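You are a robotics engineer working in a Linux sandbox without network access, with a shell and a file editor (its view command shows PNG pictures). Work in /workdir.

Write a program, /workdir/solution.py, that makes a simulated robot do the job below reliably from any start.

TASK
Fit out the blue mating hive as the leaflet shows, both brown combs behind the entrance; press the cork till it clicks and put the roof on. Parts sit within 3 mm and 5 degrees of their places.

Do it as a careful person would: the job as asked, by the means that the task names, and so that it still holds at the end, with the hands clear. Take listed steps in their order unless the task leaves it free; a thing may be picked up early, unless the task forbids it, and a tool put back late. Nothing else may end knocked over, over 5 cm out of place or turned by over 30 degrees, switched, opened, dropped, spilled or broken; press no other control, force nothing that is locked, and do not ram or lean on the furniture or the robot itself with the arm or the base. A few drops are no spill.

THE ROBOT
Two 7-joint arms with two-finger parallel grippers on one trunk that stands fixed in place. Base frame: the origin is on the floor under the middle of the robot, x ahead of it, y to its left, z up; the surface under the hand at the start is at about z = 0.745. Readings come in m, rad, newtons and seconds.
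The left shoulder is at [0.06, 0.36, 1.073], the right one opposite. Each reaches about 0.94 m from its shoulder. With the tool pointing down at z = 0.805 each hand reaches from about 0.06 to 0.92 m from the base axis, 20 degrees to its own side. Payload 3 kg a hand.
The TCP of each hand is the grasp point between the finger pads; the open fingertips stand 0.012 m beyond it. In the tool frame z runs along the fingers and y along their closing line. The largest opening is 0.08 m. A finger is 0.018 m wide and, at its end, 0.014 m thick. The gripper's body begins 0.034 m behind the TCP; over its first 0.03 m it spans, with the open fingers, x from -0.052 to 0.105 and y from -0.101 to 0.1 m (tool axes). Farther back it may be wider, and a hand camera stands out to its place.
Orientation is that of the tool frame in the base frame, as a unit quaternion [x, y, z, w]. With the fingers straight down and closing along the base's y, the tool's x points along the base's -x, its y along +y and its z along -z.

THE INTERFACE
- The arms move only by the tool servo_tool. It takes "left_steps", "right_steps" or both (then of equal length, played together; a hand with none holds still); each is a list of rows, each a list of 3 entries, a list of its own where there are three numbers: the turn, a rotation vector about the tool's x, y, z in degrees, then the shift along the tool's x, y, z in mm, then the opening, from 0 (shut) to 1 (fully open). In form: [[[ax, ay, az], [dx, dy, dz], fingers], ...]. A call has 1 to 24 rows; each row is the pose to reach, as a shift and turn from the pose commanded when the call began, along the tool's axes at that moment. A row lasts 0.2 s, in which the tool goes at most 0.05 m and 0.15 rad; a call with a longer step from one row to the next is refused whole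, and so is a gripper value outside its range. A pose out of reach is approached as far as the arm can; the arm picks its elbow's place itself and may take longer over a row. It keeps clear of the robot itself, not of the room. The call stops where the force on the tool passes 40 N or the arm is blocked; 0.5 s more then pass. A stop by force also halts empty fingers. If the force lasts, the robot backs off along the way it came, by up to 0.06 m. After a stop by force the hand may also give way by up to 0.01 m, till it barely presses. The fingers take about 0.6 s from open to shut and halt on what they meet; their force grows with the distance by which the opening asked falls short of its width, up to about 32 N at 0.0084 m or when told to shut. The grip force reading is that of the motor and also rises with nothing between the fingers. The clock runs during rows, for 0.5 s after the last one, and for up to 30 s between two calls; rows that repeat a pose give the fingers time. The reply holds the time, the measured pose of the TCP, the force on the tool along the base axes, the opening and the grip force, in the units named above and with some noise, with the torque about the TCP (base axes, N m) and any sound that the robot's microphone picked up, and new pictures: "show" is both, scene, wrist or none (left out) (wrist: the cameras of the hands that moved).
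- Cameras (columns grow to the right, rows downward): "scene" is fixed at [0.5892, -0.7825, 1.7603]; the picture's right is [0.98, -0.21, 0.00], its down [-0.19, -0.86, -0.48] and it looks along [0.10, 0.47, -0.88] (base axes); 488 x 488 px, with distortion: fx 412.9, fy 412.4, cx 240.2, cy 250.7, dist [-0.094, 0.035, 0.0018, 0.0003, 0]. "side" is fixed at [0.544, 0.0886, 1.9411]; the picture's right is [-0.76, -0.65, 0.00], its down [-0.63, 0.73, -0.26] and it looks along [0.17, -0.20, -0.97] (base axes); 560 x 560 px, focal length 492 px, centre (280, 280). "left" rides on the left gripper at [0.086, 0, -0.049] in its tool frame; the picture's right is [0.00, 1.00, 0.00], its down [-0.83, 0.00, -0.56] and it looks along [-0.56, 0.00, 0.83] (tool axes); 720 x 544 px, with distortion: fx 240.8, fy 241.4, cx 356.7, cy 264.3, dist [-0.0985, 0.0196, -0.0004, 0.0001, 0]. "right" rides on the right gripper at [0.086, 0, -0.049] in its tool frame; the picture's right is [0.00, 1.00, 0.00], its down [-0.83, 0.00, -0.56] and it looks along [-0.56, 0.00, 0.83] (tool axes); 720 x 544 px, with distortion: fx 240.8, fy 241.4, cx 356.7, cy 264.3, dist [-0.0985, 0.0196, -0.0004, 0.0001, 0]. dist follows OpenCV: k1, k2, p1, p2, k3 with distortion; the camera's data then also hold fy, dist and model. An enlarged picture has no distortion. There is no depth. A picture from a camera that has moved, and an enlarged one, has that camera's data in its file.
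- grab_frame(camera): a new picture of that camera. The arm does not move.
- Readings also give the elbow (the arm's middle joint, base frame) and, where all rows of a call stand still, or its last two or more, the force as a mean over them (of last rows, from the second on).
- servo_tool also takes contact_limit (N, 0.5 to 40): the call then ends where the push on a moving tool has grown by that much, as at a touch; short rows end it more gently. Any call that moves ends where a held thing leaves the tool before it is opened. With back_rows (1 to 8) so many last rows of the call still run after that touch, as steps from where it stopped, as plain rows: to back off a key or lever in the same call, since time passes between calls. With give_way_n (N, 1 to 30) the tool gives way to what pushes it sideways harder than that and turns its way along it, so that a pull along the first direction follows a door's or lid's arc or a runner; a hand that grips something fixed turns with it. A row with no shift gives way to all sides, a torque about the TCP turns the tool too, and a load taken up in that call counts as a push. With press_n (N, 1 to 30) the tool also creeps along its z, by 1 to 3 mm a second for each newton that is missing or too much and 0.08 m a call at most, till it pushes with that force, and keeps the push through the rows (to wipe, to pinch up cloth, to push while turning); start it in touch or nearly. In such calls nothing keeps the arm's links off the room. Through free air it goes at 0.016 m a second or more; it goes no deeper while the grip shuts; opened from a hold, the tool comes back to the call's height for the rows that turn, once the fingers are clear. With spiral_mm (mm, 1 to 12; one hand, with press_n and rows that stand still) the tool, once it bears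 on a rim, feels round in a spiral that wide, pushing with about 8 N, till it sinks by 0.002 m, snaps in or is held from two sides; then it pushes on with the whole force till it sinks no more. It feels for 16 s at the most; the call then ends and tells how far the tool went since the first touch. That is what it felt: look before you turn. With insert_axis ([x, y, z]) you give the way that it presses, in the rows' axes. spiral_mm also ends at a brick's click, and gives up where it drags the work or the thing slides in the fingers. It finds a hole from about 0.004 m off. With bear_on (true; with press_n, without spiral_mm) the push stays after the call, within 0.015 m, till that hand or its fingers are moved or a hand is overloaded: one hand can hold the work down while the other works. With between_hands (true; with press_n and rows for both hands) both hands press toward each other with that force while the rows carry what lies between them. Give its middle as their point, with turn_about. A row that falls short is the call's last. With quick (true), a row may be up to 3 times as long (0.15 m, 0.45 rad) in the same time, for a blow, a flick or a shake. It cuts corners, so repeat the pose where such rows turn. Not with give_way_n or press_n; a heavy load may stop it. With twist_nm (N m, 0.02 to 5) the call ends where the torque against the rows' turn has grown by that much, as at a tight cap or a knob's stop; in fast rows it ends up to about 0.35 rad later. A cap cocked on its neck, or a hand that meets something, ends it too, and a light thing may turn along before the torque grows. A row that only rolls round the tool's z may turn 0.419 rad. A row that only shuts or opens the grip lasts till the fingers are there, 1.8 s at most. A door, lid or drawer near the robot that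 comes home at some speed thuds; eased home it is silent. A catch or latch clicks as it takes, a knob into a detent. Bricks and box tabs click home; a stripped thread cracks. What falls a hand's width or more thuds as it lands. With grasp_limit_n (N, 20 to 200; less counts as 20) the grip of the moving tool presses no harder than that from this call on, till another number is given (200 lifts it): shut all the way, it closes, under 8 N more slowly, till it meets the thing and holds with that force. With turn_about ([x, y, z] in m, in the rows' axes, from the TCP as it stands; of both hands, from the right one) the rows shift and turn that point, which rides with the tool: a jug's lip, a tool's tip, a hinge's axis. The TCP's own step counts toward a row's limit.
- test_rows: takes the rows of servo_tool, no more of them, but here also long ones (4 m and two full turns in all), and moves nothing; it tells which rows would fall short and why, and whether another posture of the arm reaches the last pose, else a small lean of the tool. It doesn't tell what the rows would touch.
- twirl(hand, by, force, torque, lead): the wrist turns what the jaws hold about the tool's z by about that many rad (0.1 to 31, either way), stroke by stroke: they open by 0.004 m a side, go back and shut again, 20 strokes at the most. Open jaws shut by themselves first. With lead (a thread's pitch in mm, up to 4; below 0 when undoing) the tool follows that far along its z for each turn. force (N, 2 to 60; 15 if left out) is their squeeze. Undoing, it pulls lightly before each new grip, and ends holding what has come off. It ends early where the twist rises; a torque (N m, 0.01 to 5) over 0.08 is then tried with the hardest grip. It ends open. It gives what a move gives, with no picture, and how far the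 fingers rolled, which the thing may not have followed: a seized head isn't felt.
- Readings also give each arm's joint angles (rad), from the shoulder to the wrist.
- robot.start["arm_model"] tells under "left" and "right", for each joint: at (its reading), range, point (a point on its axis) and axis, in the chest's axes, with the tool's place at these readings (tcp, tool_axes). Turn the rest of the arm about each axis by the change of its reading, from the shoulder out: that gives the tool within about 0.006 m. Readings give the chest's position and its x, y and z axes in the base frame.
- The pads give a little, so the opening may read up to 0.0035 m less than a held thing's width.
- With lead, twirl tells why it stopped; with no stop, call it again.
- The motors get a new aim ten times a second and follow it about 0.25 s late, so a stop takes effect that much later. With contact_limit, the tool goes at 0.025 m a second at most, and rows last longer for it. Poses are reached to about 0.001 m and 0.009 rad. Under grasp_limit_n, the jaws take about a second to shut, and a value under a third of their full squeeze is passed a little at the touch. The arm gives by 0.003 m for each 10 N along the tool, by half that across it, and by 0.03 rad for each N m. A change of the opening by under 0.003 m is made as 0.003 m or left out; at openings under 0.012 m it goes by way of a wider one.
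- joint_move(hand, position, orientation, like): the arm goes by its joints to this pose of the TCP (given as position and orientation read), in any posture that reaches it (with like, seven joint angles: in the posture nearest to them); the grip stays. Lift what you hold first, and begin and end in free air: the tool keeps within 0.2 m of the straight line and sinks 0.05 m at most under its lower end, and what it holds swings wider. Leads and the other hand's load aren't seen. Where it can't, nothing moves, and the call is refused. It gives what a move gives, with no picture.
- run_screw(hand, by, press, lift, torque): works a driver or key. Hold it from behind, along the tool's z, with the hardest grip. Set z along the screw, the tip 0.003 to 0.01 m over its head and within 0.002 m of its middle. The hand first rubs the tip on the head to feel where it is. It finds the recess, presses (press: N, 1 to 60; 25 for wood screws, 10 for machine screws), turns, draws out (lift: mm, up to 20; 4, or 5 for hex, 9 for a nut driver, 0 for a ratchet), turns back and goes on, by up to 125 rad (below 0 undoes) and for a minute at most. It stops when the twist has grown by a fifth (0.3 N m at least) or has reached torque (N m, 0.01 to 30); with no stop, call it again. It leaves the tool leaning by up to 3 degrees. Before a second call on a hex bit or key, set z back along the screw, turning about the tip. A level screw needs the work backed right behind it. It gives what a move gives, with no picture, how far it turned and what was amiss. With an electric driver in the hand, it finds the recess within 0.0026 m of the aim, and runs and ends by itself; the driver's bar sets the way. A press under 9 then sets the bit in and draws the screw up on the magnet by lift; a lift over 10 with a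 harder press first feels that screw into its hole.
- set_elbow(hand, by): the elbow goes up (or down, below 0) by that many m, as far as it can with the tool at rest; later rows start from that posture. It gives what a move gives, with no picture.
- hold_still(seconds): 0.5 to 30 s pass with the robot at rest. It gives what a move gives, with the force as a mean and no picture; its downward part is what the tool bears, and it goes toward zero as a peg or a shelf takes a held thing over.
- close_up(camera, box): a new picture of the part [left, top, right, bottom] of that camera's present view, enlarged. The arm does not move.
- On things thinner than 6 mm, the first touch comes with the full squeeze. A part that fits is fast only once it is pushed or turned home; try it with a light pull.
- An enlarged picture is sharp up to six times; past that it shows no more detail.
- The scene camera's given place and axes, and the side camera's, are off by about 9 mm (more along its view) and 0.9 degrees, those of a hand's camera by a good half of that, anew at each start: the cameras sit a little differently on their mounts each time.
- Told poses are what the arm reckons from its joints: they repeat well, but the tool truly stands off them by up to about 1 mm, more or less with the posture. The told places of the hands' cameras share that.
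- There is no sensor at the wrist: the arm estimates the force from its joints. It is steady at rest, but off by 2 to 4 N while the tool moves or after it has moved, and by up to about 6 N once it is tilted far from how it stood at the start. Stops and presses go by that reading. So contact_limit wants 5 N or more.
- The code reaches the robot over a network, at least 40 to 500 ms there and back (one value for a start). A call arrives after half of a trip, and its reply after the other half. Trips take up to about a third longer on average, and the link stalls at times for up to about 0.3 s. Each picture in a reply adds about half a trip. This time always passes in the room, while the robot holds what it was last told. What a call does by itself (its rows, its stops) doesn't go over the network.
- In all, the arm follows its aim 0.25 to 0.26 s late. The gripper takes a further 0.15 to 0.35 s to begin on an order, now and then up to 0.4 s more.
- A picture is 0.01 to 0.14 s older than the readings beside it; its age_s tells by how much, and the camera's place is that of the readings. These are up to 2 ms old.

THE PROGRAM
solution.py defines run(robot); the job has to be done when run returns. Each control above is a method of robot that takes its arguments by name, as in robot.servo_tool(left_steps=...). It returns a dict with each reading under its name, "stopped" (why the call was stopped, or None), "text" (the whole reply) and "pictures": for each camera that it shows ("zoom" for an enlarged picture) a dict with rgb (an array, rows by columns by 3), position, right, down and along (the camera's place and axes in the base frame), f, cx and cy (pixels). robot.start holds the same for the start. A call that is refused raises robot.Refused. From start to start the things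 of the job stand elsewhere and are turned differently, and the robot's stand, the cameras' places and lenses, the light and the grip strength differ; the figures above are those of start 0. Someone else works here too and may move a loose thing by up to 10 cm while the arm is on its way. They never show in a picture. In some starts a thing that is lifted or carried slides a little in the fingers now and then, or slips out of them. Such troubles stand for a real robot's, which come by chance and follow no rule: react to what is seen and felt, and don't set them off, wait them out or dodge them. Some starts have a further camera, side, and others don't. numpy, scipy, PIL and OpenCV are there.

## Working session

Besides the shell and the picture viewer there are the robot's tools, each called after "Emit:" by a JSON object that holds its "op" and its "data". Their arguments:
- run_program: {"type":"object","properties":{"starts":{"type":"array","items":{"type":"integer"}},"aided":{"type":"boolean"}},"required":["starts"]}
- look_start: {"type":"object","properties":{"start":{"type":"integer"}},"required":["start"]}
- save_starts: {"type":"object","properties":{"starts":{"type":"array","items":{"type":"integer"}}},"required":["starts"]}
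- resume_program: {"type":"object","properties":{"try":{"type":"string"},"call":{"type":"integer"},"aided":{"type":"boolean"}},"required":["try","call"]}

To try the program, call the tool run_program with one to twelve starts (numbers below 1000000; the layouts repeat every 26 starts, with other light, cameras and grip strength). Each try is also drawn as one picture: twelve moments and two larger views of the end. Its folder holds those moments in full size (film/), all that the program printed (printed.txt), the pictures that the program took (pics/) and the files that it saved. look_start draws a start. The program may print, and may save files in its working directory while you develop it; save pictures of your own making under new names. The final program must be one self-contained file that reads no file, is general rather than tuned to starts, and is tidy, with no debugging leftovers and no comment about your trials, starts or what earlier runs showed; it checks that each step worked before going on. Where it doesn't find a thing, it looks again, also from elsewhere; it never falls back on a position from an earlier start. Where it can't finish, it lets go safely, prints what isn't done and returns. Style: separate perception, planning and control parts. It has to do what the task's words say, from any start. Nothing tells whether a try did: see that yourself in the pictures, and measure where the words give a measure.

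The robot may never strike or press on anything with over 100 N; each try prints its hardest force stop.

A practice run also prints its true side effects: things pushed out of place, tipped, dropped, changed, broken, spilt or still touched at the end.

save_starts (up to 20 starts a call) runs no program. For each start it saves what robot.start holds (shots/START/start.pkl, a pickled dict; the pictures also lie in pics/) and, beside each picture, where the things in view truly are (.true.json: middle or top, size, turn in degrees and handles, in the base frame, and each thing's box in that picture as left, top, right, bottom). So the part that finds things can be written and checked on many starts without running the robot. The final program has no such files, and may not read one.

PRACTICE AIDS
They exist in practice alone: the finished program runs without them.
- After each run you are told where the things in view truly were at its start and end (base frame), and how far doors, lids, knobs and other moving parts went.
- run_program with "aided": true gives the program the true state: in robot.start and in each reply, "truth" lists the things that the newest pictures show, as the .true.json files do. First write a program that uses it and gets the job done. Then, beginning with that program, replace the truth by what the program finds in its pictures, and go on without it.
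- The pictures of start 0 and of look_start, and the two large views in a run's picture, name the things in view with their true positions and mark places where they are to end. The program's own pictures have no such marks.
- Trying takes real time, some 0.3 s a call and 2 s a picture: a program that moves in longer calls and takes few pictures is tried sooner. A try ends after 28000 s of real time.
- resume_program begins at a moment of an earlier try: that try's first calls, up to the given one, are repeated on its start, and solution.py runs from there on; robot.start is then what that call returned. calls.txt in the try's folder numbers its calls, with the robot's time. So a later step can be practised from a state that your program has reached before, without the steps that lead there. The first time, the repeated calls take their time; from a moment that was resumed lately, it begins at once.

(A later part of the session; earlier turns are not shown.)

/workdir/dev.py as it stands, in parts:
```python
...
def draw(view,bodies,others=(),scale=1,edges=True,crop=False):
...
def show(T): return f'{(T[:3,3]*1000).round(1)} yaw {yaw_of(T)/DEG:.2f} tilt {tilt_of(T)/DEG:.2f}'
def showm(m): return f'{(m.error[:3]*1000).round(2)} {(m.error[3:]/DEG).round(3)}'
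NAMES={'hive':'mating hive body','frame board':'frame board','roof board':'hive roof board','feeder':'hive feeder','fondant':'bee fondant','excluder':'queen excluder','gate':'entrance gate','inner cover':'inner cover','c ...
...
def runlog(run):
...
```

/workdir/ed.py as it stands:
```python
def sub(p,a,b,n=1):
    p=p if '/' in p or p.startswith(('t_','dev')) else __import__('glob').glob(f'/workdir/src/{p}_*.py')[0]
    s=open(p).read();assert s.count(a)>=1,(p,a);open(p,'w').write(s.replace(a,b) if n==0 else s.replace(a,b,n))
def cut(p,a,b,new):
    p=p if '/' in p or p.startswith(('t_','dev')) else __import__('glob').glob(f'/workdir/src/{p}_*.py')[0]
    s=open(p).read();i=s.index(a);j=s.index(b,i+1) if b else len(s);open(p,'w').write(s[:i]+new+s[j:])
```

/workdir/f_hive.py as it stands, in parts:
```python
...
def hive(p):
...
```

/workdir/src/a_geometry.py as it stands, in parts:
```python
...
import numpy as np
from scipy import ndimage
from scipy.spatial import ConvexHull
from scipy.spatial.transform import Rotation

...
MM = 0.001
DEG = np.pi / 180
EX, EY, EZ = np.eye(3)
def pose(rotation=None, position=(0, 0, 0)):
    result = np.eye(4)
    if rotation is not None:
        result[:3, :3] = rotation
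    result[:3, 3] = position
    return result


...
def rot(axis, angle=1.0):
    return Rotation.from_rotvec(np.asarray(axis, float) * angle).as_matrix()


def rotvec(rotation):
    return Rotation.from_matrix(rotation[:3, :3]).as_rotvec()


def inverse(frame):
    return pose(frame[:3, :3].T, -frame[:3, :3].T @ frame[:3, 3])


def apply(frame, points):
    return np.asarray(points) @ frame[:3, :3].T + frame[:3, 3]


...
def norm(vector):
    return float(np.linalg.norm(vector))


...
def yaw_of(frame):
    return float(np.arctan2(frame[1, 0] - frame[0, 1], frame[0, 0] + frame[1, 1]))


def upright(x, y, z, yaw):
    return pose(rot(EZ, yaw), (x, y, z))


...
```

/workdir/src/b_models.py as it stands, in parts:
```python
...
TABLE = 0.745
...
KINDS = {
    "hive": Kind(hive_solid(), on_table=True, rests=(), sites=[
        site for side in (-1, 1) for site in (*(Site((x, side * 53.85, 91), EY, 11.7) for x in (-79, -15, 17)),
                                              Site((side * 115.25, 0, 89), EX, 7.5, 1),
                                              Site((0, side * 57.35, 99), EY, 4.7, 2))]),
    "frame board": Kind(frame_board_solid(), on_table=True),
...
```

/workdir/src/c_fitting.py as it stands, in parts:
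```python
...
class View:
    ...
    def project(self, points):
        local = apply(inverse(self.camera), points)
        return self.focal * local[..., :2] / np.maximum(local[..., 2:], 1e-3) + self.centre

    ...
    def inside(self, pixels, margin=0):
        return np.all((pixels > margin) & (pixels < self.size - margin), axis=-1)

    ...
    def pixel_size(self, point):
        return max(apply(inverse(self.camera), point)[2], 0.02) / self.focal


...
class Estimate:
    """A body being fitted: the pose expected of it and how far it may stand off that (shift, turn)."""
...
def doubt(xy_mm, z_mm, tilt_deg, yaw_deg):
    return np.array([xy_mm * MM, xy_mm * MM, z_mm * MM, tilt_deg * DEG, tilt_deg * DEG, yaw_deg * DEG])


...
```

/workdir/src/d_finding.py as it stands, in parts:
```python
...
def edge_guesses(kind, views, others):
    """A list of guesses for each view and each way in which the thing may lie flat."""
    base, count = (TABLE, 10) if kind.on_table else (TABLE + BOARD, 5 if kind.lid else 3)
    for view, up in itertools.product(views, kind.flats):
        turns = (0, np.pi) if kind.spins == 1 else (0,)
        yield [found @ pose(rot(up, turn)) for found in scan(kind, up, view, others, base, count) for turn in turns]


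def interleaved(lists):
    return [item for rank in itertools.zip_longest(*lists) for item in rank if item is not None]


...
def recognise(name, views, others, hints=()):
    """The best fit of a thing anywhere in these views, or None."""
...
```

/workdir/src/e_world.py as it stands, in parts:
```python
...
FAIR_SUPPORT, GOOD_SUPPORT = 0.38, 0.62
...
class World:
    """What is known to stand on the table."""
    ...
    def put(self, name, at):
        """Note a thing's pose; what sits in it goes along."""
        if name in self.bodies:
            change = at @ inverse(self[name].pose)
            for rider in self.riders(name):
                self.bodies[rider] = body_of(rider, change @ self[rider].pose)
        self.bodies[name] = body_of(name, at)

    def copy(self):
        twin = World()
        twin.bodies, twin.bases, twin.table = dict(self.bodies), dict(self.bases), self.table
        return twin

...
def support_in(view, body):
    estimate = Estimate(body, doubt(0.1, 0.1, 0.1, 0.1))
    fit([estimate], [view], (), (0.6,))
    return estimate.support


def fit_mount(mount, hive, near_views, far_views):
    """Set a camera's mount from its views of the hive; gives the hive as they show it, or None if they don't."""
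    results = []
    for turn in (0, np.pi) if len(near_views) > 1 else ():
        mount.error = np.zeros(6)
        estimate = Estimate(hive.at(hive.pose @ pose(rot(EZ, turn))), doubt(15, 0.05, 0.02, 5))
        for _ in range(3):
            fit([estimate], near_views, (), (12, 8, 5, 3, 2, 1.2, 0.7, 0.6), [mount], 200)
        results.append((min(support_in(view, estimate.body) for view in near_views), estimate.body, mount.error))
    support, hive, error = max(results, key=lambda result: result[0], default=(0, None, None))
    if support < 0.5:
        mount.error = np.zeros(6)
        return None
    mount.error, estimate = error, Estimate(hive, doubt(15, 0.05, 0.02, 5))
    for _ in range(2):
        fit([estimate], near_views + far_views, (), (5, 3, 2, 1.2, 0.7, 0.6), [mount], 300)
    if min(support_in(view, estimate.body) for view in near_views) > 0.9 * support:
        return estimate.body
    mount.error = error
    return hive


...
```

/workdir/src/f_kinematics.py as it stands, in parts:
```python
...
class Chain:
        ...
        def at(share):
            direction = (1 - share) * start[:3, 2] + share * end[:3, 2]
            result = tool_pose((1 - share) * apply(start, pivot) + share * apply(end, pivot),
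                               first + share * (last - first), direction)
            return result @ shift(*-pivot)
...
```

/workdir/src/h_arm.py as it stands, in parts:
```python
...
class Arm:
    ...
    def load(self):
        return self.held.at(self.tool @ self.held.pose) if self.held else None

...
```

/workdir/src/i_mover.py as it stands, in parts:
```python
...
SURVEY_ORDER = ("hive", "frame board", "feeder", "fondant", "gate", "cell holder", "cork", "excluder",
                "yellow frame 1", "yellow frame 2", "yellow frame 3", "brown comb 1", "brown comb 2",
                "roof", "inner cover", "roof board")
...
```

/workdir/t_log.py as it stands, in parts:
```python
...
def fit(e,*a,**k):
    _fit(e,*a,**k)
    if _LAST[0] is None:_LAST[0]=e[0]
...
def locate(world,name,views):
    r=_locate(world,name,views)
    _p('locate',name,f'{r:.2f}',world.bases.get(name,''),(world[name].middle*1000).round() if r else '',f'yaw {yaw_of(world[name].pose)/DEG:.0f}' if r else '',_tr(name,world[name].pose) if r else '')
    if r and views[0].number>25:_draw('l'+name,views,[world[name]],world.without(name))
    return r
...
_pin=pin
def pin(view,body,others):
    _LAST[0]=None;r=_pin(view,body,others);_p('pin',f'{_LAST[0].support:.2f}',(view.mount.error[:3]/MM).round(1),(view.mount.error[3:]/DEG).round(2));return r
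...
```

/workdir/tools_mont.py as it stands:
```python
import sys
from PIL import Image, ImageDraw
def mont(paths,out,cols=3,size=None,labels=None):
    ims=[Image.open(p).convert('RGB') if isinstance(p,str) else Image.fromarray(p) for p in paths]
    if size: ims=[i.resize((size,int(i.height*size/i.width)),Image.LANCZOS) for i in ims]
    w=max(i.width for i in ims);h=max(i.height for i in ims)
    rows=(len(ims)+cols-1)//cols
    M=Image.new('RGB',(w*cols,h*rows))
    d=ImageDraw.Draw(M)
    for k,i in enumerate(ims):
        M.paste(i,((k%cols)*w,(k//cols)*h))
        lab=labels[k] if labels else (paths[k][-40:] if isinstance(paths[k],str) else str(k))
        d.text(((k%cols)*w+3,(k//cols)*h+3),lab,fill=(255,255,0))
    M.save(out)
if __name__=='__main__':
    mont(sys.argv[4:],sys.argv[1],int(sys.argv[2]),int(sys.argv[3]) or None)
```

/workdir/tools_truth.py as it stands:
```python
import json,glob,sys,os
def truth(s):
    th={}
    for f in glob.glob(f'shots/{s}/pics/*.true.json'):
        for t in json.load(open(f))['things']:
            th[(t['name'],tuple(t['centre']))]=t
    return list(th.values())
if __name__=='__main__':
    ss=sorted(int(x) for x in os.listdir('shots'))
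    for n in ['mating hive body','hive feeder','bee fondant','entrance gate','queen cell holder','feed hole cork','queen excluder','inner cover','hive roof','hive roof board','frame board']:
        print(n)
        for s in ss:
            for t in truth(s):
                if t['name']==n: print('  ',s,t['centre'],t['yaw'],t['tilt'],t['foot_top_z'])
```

View /workdir/v/m.png

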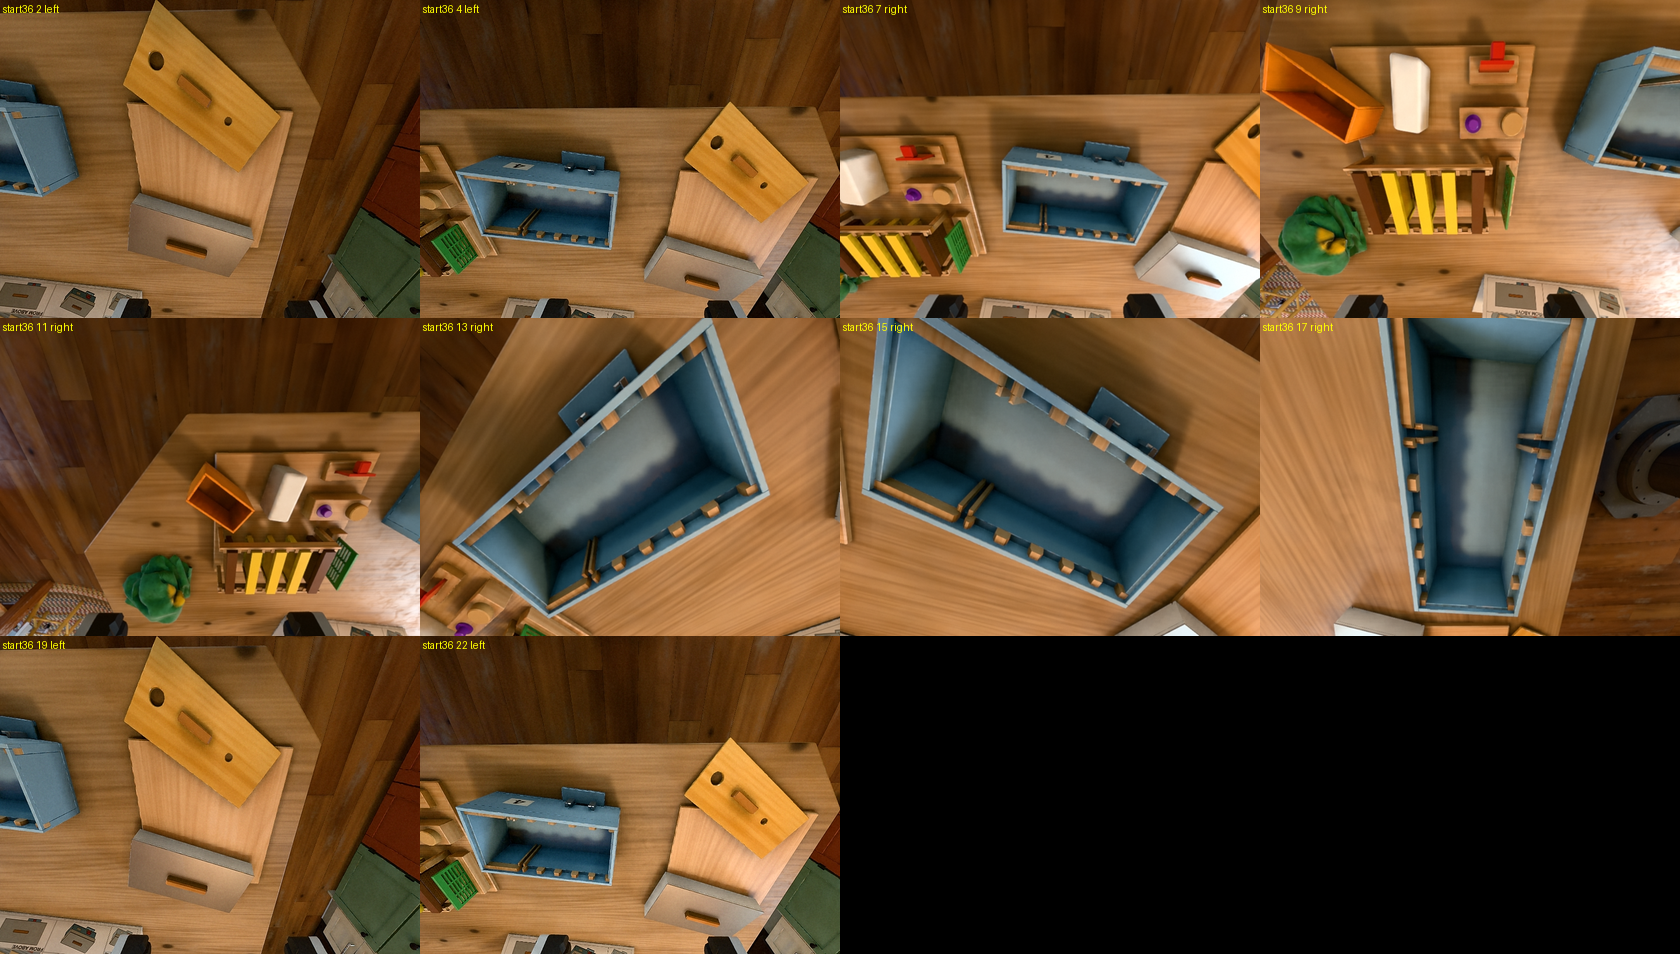

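```bash
cd /workdir; cat > t31.py <<'E'
from dev import *
V,ms=runlog('034_start36')
views=[V[n] for n in (2,4,7,9,11)]
h=recognise('hive',views,());print(h.support,show(h.body.pose),V[17].truth['mating hive body'])
near=[V[n] for n in (13,15,17)];mount=ms['right'];ims=[]
for turn in (0,np.pi):
    mount.error=np.zeros(6)
    e=Estimate(h.body.at(h.body.pose@pose(rot(EZ,turn))),doubt(15,.05,.02,5))
    for _ in range(3):
        fit([e],near,(),(12,8,5,3,2,1.2,.7,.6),[mount],200)
        print(turn,[round(support_in(v,e.body),2) for v in near],showm(mount),show(e.body.pose))
    ims+=[draw(v,[e.body]) for v in near]
mont(ims,'v/m.png',3,600)
E
python3 t31.py; cat runs/034_start36/pics/000_right.json
```

```text
0.2716717933273516 [752.2 -90.5 744.8] yaw -98.14 tilt 0.06 [{'name': 'mating hive body', 'centre': [0.727, -0.099, 0.795], 'size': [0.238, 0.145, 0.1], 'yaw': -98.0, 'tilt': 0, 'foot_top_z': [0.745, 0.845]}]
0 [np.float64(0.15), np.float64(0.11), np.float64(0.12)] [ 0.96  0.82 10.  ] [1.082 0.178 0.071] [752.4 -92.2 744.8] yaw -97.51 tilt 0.06
0 [np.float64(0.15), np.float64(0.1), np.float64(0.14)] [-0.39 -3.73 12.76] [0.422 0.236 0.152] [752.1 -94.1 744.8] yaw -97.59 tilt 0.06
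0 [np.float64(0.16), np.float64(0.1), np.float64(0.13)] [ 0.91 -3.17 12.99] [ 0.632 -0.001 -0.039] [751.7 -94.6 744.8] yaw -97.54 tilt 0.06
3.141592653589793 [np.float64(0.12), np.float64(0.07), np.float64(0.09)] [0.9  1.8  1.57] [0.517 0.482 0.288] [751.9 -90.2 744.8] yaw 82.01 tilt 0.06
3.141592653589793 [np.float64(0.14), np.float64(0.09), np.float64(0.12)] [ 6.86 -1.95  3.84] [ 0.641 -0.475 -0.536] [750.8 -92.1 744.8] yaw 82.80 tilt 0.06
3.141592653589793 [np.float64(0.13), np.float64(0.1), np.float64(0.13)] [ 2.28 -2.91  9.31] [ 0.785  0.084 -0.018] [751.  -93.8 744.8] yaw 82.69 tilt 0.06
{"position": [0.2127, -0.7055, 1.0777], "right": [0.001, 1.0, -0.0013], "down": [0.8276, -0.0001, 0.5613], "along": [0.5614, -0.0017, -0.8276], "f": 240.8, "cx": 356.7, "cy": 264.3, "fy": 241.4, "dist": [-0.0985, 0.0196, -0.0004, 0.0001, 0], "model": "radial", "age_s": 0.026}
```

View /workdir/v/m.png

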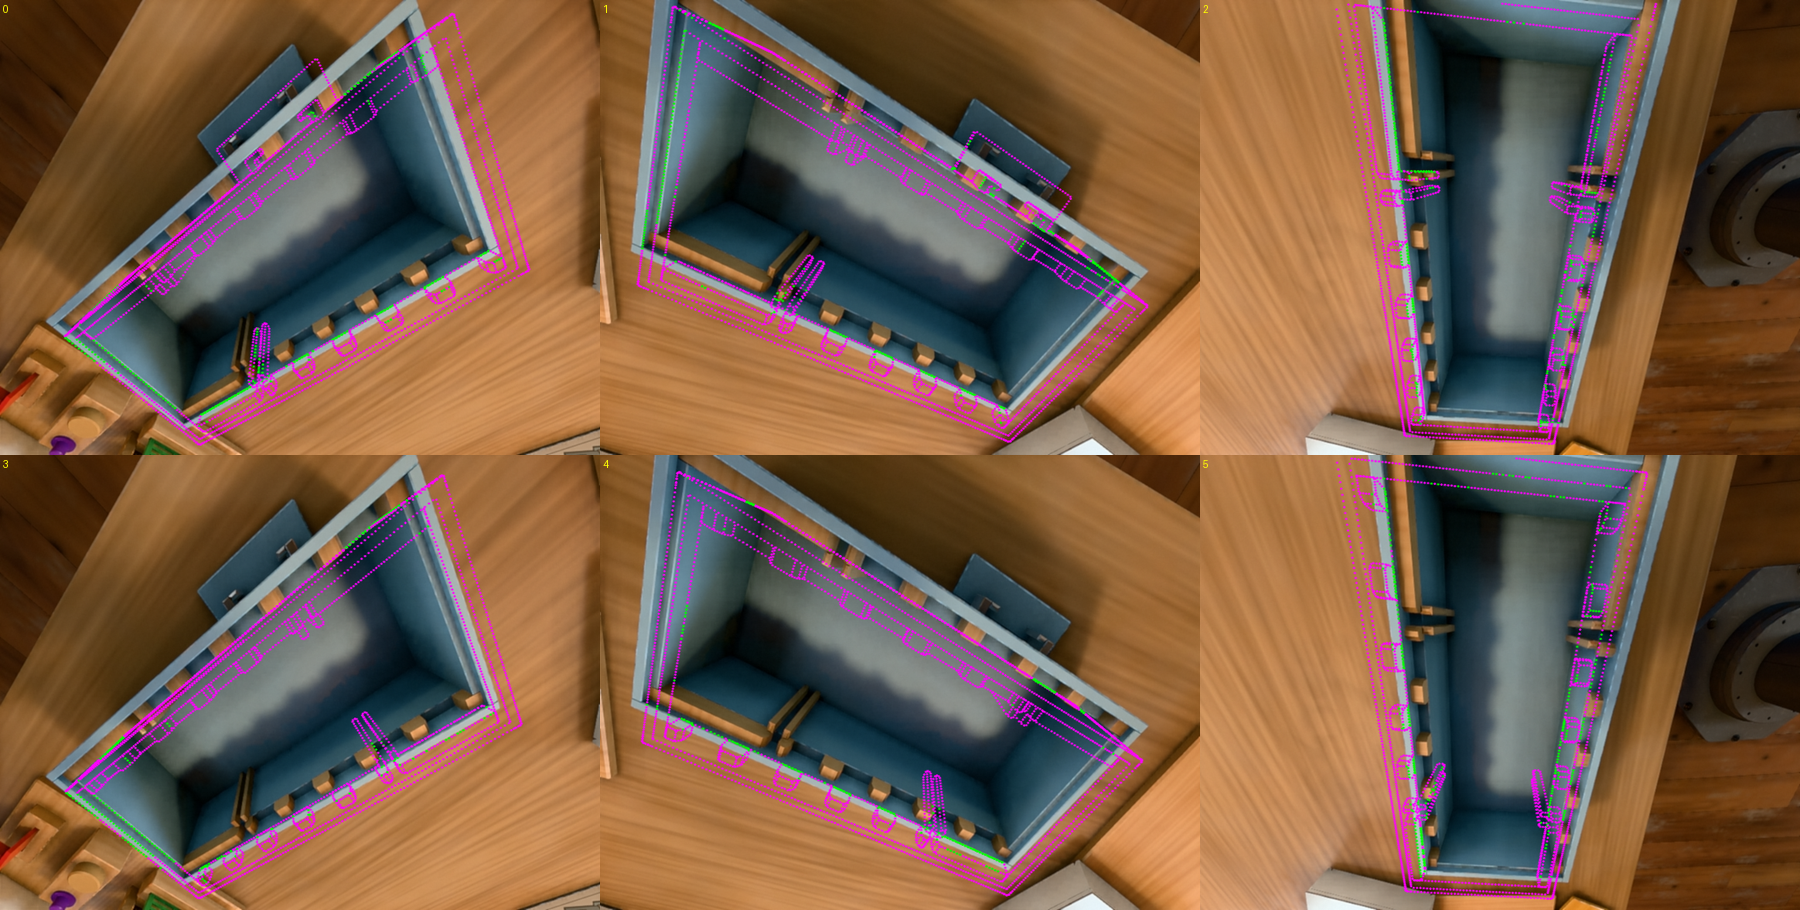

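```bash
cd /workdir; cp -r src /tmp/src_bak3; cat ed.py; python3 - <<'E'
from ed import *
cut('e','def fit_mount(','def pin(','''def agree(mount, sightings):
    """Set a mount so that its views show one upright thing; each comes with the thing's pose in its camera's axes."""
    def misfit(values):
        mount.error, back = values[:6] * mount.doubt, inverse(upright(*values[6:8] * MM, TABLE, values[8] * DEG))
        offs = [back @ view.camera @ seen for view, seen in sightings]
        return np.concatenate([values[:6], *(np.r_[off[:3, 3] / MM, rotvec(off) / (0.3 * DEG)] for off in offs)])

    starts = [view.told @ seen for view, seen in sightings]
    best = min((least_squares(misfit, np.r_[np.zeros(6), at[:2, 3] / MM, yaw_of(at) / DEG], loss="cauchy", f_scale=3)
                for at in starts), key=lambda result: result.cost).x
    mount.error = best[:6] * mount.doubt
    return upright(*best[6:8] * MM, TABLE, best[8] * DEG)


def fit_mount(mount, hive, near_views, far_views):
    """Set a camera's mount from its views of the hive; gives the hive as they show it, or None if they don't."""
    mount.error, sightings = np.zeros(6), []
    for view in near_views:
        guesses = [hive.pose, *interleaved(edge_guesses(KINDS["hive"], [view], ()))]
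        found = best_fit("hive", guesses, [view], (), doubt(20, 8, 1.5, 10))
        if found.support > FAIR_SUPPORT:
            sightings.append((view, inverse(view.told) @ found.body.pose))
    if not sightings or len(near_views) < 2:
        return None
    estimate, results = Estimate(hive.at(agree(mount, sightings)), doubt(15, 0.05, 0.02, 5)), []
    for views in (near_views, near_views + far_views):
        for _ in range(2):
            fit([estimate], views, (), (5, 3, 2, 1.2, 0.7, 0.6), [mount], 300)
        results.append((min(support_in(view, estimate.body) for view in near_views), estimate.body.pose, mount.error))
    support, at, mount.error = results[int(results[1][0] > 0.9 * results[0][0])]
    if support < 0.5:
        mount.error = np.zeros(6)
        return None
    return hive.at(at)


''')
sub('a','from scipy import ndimage\n','from scipy import ndimage\nfrom scipy.optimize import least_squares\n')
E
cat > t32.py <<'E'
"""calibration benchmark on logs"""
from dev import *
from multiprocessing import Pool
_bf=best_fit;_ag=agree;OUT=[]
def best_fit(*a,**k):
    r=_bf(*a,**k);OUT.append(f'{r.support:.2f}');return r
def agree(m,s):
    r=_ag(m,s);OUT.append('['+showm(m)+']');return r
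def one(run):
    V,ms=runlog(run);ns=sorted(V);far=[V[n] for n in ns[:5]];old={h:ms[h].error.copy() for h in ms};txt=''
    for m in ms.values(): m.error=np.zeros(6)
    h=recognise('hive',far,());hive=h.body;txt+=f'{run} far {h.support:.2f}\n';res={}
    for side,idx in (('right',ns[5:8]),('left',ns[8:11])):
        near=[V[n] for n in idx if V[n].side==side];OUT.clear();t=time.time()
        if len(near)<3 or run=='034_start36' and side=='left': continue
        r=fit_mount(ms[side],hive,near,[v for v in far if v.side==side])
        if r: hive=r
        tr=V[idx[-1]].truth['mating hive body'][0]
        txt+=f'   {side} {" ".join(OUT)} -> {showm(ms[side])} d_old {((ms[side].error-old[side])[:3]*1000).round(1)} {[round(float(support_in(v,hive)),2) for v in near]} true {((hive.middle-tr["centre"])*1000).round(1)} {time.time()-t:.0f}s\n'
    pickle.dump(({h:ms[h].error for h in ms},hive.pose),open(f'/tmp/cal_{run}.pkl','wb'))
    print(txt,end='',flush=True)
if __name__=='__main__':
    runs=sys.argv[1:] or [os.path.basename(p) for p in sorted(glob.glob('runs/03[234]_*'))]
    with Pool(2) as p: p.map(one,runs,1)
E
export OMP_NUM_THREADS=1 OPENBLAS_NUM_THREADS=1; time python3 t32.py
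```

```text
def sub(p,a,b,n=1):
    p=p if '/' in p or p.startswith(('t_','dev')) else __import__('glob').glob(f'/workdir/src/{p}_*.py')[0]
    s=open(p).read();assert s.count(a)>=1,(p,a);open(p,'w').write(s.replace(a,b) if n==0 else s.replace(a,b,n))
def cut(p,a,b,new):
    p=p if '/' in p or p.startswith(('t_','dev')) else __import__('glob').glob(f'/workdir/src/{p}_*.py')[0]
    s=open(p).read();i=s.index(a);j=s.index(b,i+1) if b else len(s);open(p,'w').write(s[:i]+new+s[j:])
032_start8 far 0.51
   right  -> [-0.98  6.35  0.48] [ 0.02   0.165 -0.533] d_old [ 0.   0.2 -0.4] [0.91, 0.87, 0.88] true [-0.4  0.2 -0. ] 3s
   left  -> [ 0.64 -0.38 -6.98] [-0.141  0.078 -0.321] d_old [ 0.1  0.2 -0.4] [0.81, 0.78, 0.85] true [-1.  -0.8 -0. ] 3s
032_start2 far 0.50
   right  -> [-4.56 -1.22 -4.01] [-0.046 -0.359 -0.025] d_old [-0.   0.1 -0.5] [0.83, 0.85, 0.84] true [-0.4  1.1 -0. ] 3s
   left  -> [ 0.86  6.07 -0.59] [ 0.01   0.067 -0.074] d_old [ 0.   0.2 -0.5] [0.84, 0.83, 0.79] true [-1.3 -0.5 -0. ] 3s
033_start1 far 0.55
   right  -> [-2.06  7.84  3.7 ] [-0.107  0.53   0.224] d_old [-0.   0.2 -0.3] [0.83, 0.82, 0.83] true [-0.7 -0.9 -0. ] 3s
   left  -> [-0.21  1.35  4.12] [0.236 0.095 0.414] d_old [ 0.   0.2 -0.3] [0.74, 0.76, 0.75] true [-0.1 -1.4 -0. ] 3s
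033_start3 far 0.62
   right  -> [-0.28  2.44  0.63] [-0.148 -0.107 -0.232] d_old [ 0.  -0.1 -0.1] [0.84, 0.84, 0.82] true [-0.4  1.7 -0. ] 3s
   left  -> [  1.54   1.48 -11.34] [-0.773  0.136  0.04 ] d_old [-0.  -0.  -0.1] [0.81, 0.8, 0.85] true [-1.1  0.6 -0. ] 3s
033_start6 far 0.35
   right  -> [ 2.76  4.18 -4.06] [-0.374 -0.585 -0.182] d_old [-0.   0.2 -0.1] [0.74, 0.8, 0.72] true [ 0.4 -0.5 -0. ] 3s
   left  -> [7.6  2.78 7.48] [ 0.13   0.321 -0.118] d_old [ 0.   0.1 -0.1] [0.85, 0.82, 0.81] true [1.3 0.2 0. ] 3s
033_start4 far 0.59
   right  -> [ 3.91 -0.31 -2.74] [-0.199 -0.184 -0.263] d_old [ 0.   0.2 -0.6] [0.83, 0.81, 0.83] true [ 0.6  0.2 -0. ] 3s
   left  -> [ 1.83  2.17 -6.09] [ 0.193  0.199 -0.104] d_old [ 0.1  0.2 -0.6] [0.89, 0.89, 0.9] true [ 0.4  1.5 -0. ] 3s
034_start26 far 0.31
   right  -> [-0.33 -3.8  10.77] [-0.282 -0.032 -0.487] d_old [-0.3 -3.8 10.8] [0.91, 0.9, 0.91] true [0.2 1.3 0. ] 3s
   left  -> [ 2.83  4.94 -7.23] [-0.56   0.107  0.333] d_old [-0.   0.2 -0.1] [0.87, 0.88, 0.86] true [-1.5  0.9 -0. ] 3s
034_start27 far 0.49
   right  -> [-1.72  0.41 -3.08] [ 0.12  -0.164  0.101] d_old [-1.7  0.4 -3.1] [0.71, 0.78, 0.75] true [ 0.7 -0.4 -0. ] 3s
   left  -> [-5.27  0.17 -0.97] [ 0.264 -0.058 -0.524] d_old [ 0.   0.3 -0.4] [0.61, 0.62, 0.57] true [-0.6  0.1 -0. ] 3s
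034_start29 far 0.56
   right  -> [-3.11 -1.19 -0.45] [-0.119 -0.101 -0.236] d_old [-3.1 -1.2 -0.4] [0.81, 0.82, 0.8] true [ 0.9 -1.  -0. ] 3s
   left  -> [ 2.29  2.72 -4.35] [ 0.575 -0.148  0.152] d_old [-0.  -0.3  0.4] [0.81, 0.82, 0.83] true [ 0.9  0.1 -0. ] 3s
034_start28 far 0.44
   right  -> [-2.78 -0.3  -4.09] [-0.157 -0.353 -0.492] d_old [-2.8 -0.3 -4.1] [0.78, 0.78, 0.8] true [-1.3 -0.6 -0. ] 3s
   left  -> [ 4.38 -9.32  4.47] [ 0.231 -0.336 -0.026] d_old [-0.1  0.2 -0.3] [0.79, 0.8, 0.8] true [-0.  -1.7  0. ] 3s
034_start30 far 0.34
   right  -> [ 2.63 -1.49  7.62] [ 0.763 -0.025 -0.029] d_old [ 2.6 -1.5  7.6] [0.89, 0.83, 0.79] true [ 0.3 -1.  -0. ] 3s
   left  -> [-5.83 -0.49 -4.38] [ 0.032 -0.181  0.34 ] d_old [ 0.  -0.1  0.2] [0.93, 0.87, 0.9] true [-0.3 -0.  -0. ] 3s
034_start31 far 0.57
   right  -> [ 4.09 -1.45 -3.13] [-0.601 -0.403 -0.047] d_old [ 4.1 -1.5 -3.1] [0.85, 0.84, 0.78] true [-1.4 -0.1 -0. ] 3s
   left  -> [ 2.65 -0.12  2.94] [ 0.213 -0.304 -0.02 ] d_old [ 0.1  0.1 -0.2] [0.9, 0.88, 0.89] true [ 0.6 -1.2  0. ] 3s
034_start33 far 0.64
   right  -> [-1.9   2.9   3.53] [-0.439 -0.215 -0.102] d_old [-1.9  2.9  3.5] [0.81, 0.83, 0.79] true [ 1.4  0.4 -0. ] 3s
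   left  -> [ 1.14 -1.62  8.83] [ 0.052 -0.345 -0.231] d_old [-0.1 -0.5  0.4] [0.83, 0.85, 0.81] true [-0.   0.1  0. ] 3s
034_start32 far 0.61
   right  -> [ 3.22  0.98 -1.46] [-0.086 -0.338 -0.037] d_old [ 3.2  1.  -1.5] [0.83, 0.77, 0.77] true [ 0.1 -0.  -0. ] 3s
   left  -> [ 2.73 -3.22  2.78] [-0.358 -0.159  0.174] d_old [ 0.   0.1 -0.2] [0.81, 0.82, 0.8] true [1.6 0.2 0. ] 3s
034_start36 far 0.27
   right  -> [ 1.79 -0.07  6.63] [-0.297 -0.239  0.267] d_old [ 1.8 -0.1  6.6] [0.64, 0.61, 0.79] true [-0.5 -0.2  0. ] 3s
034_start34 far 0.46
   right  -> [4.78 1.51 2.87] [-0.076 -0.225  0.316] d_old [4.8 1.5 2.9] [0.73, 0.69, 0.73] true [ 1.1 -1.4 -0. ] 3s
   left  -> [ 1.02  1.62 -2.22] [ 0.243 -0.019 -0.291] d_old [-0.1  0.1 -0.1] [0.73, 0.8, 0.79] true [ 1.   0.9 -0. ] 3s
034_start37 far 0.49
   right  -> [ 4.12 -0.49  4.76] [-0.256  0.064  0.502] d_old [ 4.1 -0.5  4.8] [0.76, 0.79, 0.84] true [-0.1  0.4  0. ] 3s
   left  -> [ 2.53  2.19 -4.14] [-0.59   0.137  0.147] d_old [ 0.   0.1 -0.2] [0.81, 0.78, 0.73] true [-2.1 -0.2 -0. ] 3s
034_start38 far 0.53
   right  -> [1.51 1.82 1.99] [ 0.046  0.051 -0.246] d_old [1.5 1.8 2. ] [0.79, 0.81, 0.78] true [-1.1  0.9  0. ] 3s
   left  -> [-1.79  3.78 -3.82] [-0.195  0.439 -0.343] d_old [-0.1 -0.2  0.3] [0.84, 0.83, 0.84] true [-0.9  0.1 -0. ] 3s
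real	1m41.602s
user	3m14.993s
sys	0m3.337s
```

```bash
cd /workdir; cat > t33.py <<'E'
"""survey benchmark on logs: python3 t33.py [names,..|all] [runs]"""
import dev
from dev import *
from multiprocessing import Pool
def setup(run):
    V,ms=runlog(run);ns=sorted(V);errs,H=pickle.load(open(f'/tmp/cal_{run}.pkl','rb'))
    for h in ms: ms[h].error=errs[h]
    T={}
    for n in ns[:11]:
        for nm,l in (V[n].truth or {}).items():
            for t in l:
                if not any(norm(np.subtract(t['centre'],u['centre']))<.01 for u in T.get(nm,[])):T.setdefault(nm,[]).append(t)
    w=World();w.put('hive',H)
    return V,[V[n] for n in ns[:5]],w,T
def err(T,name,at):
    r=T.get(NAMES[name if name in NAMES else name.split()[0]])
    if not r: return -1,0
    m=apply(at,KINDS[name].solid.centre);t=min(r,key=lambda t:norm(m-t['centre']))
    return norm(m-t['centre'])/MM,t['tilt']
def one(run):
    V,far,w,T=setup(run);txt=run+': ';t0=time.time();cache=f'/tmp/w_{run}.pkl'
    old=pickle.load(open(cache,'rb')) if only!=['all'] else {}
    for name in SURVEY_ORDER[1:]:
        if only!=['all'] and not any(o in name for o in only):
            if name in old: w.put(name,old[name])
            continue
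        s=locate(w,name,far)
        if not s: txt+=f' {name}:MISSING';continue
        e,tl=err(T,name,w[name].pose)
        if e>5 or s<.55 or only!=['all']: txt+=f' {name}:{"WRONG " if e>12 else ""}{s:.2f},{e:.0f}mm'+(f'@{(w[name].middle*1000).round()}' if e>12 else '')
    if only==['all']: pickle.dump({n:b.pose for n,b in w.bodies.items()},open(cache,'wb'))
    print(txt,f'{time.time()-t0:.0f}s',flush=True)
RUNS=[os.path.basename(p) for p in sorted(glob.glob('runs/03[234]_*')) if 'start36' not in p]
if __name__=='__main__':
    only=sys.argv[1].split(',')
    with Pool(2) as p: p.map(one,sys.argv[2:] or RUNS,1)
E
export OMP_NUM_THREADS=1 OPENBLAS_NUM_THREADS=1; time python3 t33.py all
```

```text
032_start8:  27s
032_start2:  yellow frame 2:0.52,1mm 36s
033_start1:  26s
033_start3:  fondant:0.62,7mm yellow frame 1:0.54,2mm 31s
033_start4:  feeder:WRONG 0.51,550mm@[ 523. -112.  794.] fondant:MISSING yellow frame 2:0.51,2mm 36s
033_start6:  fondant:MISSING cell holder:0.76,5mm excluder:0.54,1mm yellow frame 2:0.53,2mm 38s
034_start26:  feeder:MISSING yellow frame 2:0.53,1mm 36s
034_start27:  fondant:0.47,11mm yellow frame 2:0.51,1mm yellow frame 3:0.46,1mm 31s
034_start28:  fondant:MISSING yellow frame 1:0.48,1mm 30s
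034_start29:  yellow frame 1:0.52,2mm yellow frame 3:0.53,1mm 34s
034_start30:  fondant:MISSING yellow frame 2:0.53,2mm 26s
034_start31:  fondant:MISSING 28s
034_start32:  yellow frame 2:0.55,2mm 32s
034_start33:  frame board:0.54,1mm fondant:MISSING yellow frame 1:0.55,2mm 29s
034_start34:  cell holder:WRONG 0.38,24mm@[ 794. -447.  773.] 33s
034_start37:  frame board:0.52,0mm yellow frame 1:0.53,1mm 34s
034_start38:  28s
real	4m41.411s
user	8m55.353s
sys	0m6.491s
```

```bash
cd /workdir; cat > t34.py <<'E'
from t33 import *
name=sys.argv[1];ims=[];lab=[]
for run in sys.argv[2:]:
    V,far,w,T=setup(run);t=T[NAMES[name]][0];print(run,t)
    got=0
    for v in far[::-1]:
        p=v.project(np.array(t['centre']))
        if v.inside(p,20) and got<3:
            got+=1;r=int(0.11/v.pixel_size(np.array(t['centre'])));x,y=p.astype(int)
            im=np.pad(v.rgb,((r,r),(r,r),(0,0)))[y:y+2*r,x:x+2*r];ims.append(im);lab.append(f'{run} {v.number}')
            hsv=cv2.cvtColor(v.smooth,cv2.COLOR_RGB2HSV)[y,x];print('   ',v.number,hsv.round(2),v.rgb.shape)
    for _ in range(3-got): ims.append(np.zeros((10,10,3),np.uint8));lab.append('')
mont(ims,'v/m.png',6,300,lab)
E
python3 t34.py fondant 033_start4 033_start6 034_start27 034_start28 034_start30 034_start31 034_start33 033_start3
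```

```text
033_start4 {'name': 'bee fondant', 'centre': [0.642, -0.57, 0.79], 'size': [0.036, 0.078, 0.066], 'yaw': -59.0, 'tilt': 0, 'foot_top_z': [0.757, 0.823]}
    11 [ 34.34   0.16 197.23] (546, 720, 3)
    9 [ 37.61   0.1  177.63] (546, 720, 3)
033_start6 {'name': 'bee fondant', 'centre': [0.708, -0.465, 0.79], 'size': [0.036, 0.078, 0.066], 'yaw': -90.0, 'tilt': 0, 'foot_top_z': [0.757, 0.823]}
    11 [ 30.02   0.15 233.6 ] (546, 720, 3)
    9 [ 31.83   0.08 241.33] (546, 720, 3)
    7 [ 54.82   0.03 223.7 ] (546, 720, 3)
034_start27 {'name': 'bee fondant', 'centre': [0.658, -0.565, 0.79], 'size': [0.036, 0.078, 0.066], 'yaw': -90.0, 'tilt': 0, 'foot_top_z': [0.757, 0.823]}
    11 [ 36.4    0.18 190.43] (546, 720, 3)
    9 [ 33.95   0.2  136.48] (546, 720, 3)
034_start28 {'name': 'bee fondant', 'centre': [0.654, -0.55, 0.79], 'size': [0.036, 0.078, 0.066], 'yaw': -91.0, 'tilt': 0, 'foot_top_z': [0.757, 0.823]}
    11 [ 33.26   0.21 194.18] (546, 720, 3)
    9 [ 29.15   0.18 141.2 ] (546, 720, 3)
034_start30 {'name': 'bee fondant', 'centre': [0.642, -0.57, 0.79], 'size': [0.036, 0.078, 0.066], 'yaw': -59.0, 'tilt': 0, 'foot_top_z': [0.757, 0.823]}
    11 [ 32.66   0.06 187.02] (546, 720, 3)
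    9 [190.24   0.02 171.15] (546, 720, 3)
034_start31 {'name': 'bee fondant', 'centre': [0.652, -0.527, 0.79], 'size': [0.036, 0.078, 0.066], 'yaw': -85.0, 'tilt': 0, 'foot_top_z': [0.757, 0.823]}
    11 [ 35.9    0.18 177.17] (546, 720, 3)
    9 [ 36.63   0.13 181.02] (546, 720, 3)
034_start33 {'name': 'bee fondant', 'centre': [0.704, -0.529, 0.79], 'size': [0.036, 0.078, 0.066], 'yaw': -87.0, 'tilt': 0, 'foot_top_z': [0.757, 0.823]}
    11 [ 79.99   0.05 235.69] (546, 720, 3)
    9 [ 98.38   0.04 244.67] (546, 720, 3)
033_start3 {'name': 'bee fondant', 'centre': [0.645, -0.493, 0.79], 'size': [0.036, 0.078, 0.066], 'yaw': -105.0, 'tilt': 0, 'foot_top_z': [0.757, 0.823]}
    11 [ 34.25   0.04 169.84] (546, 720, 3)
    9 [205.46   0.05 195.93] (546, 720, 3)
```

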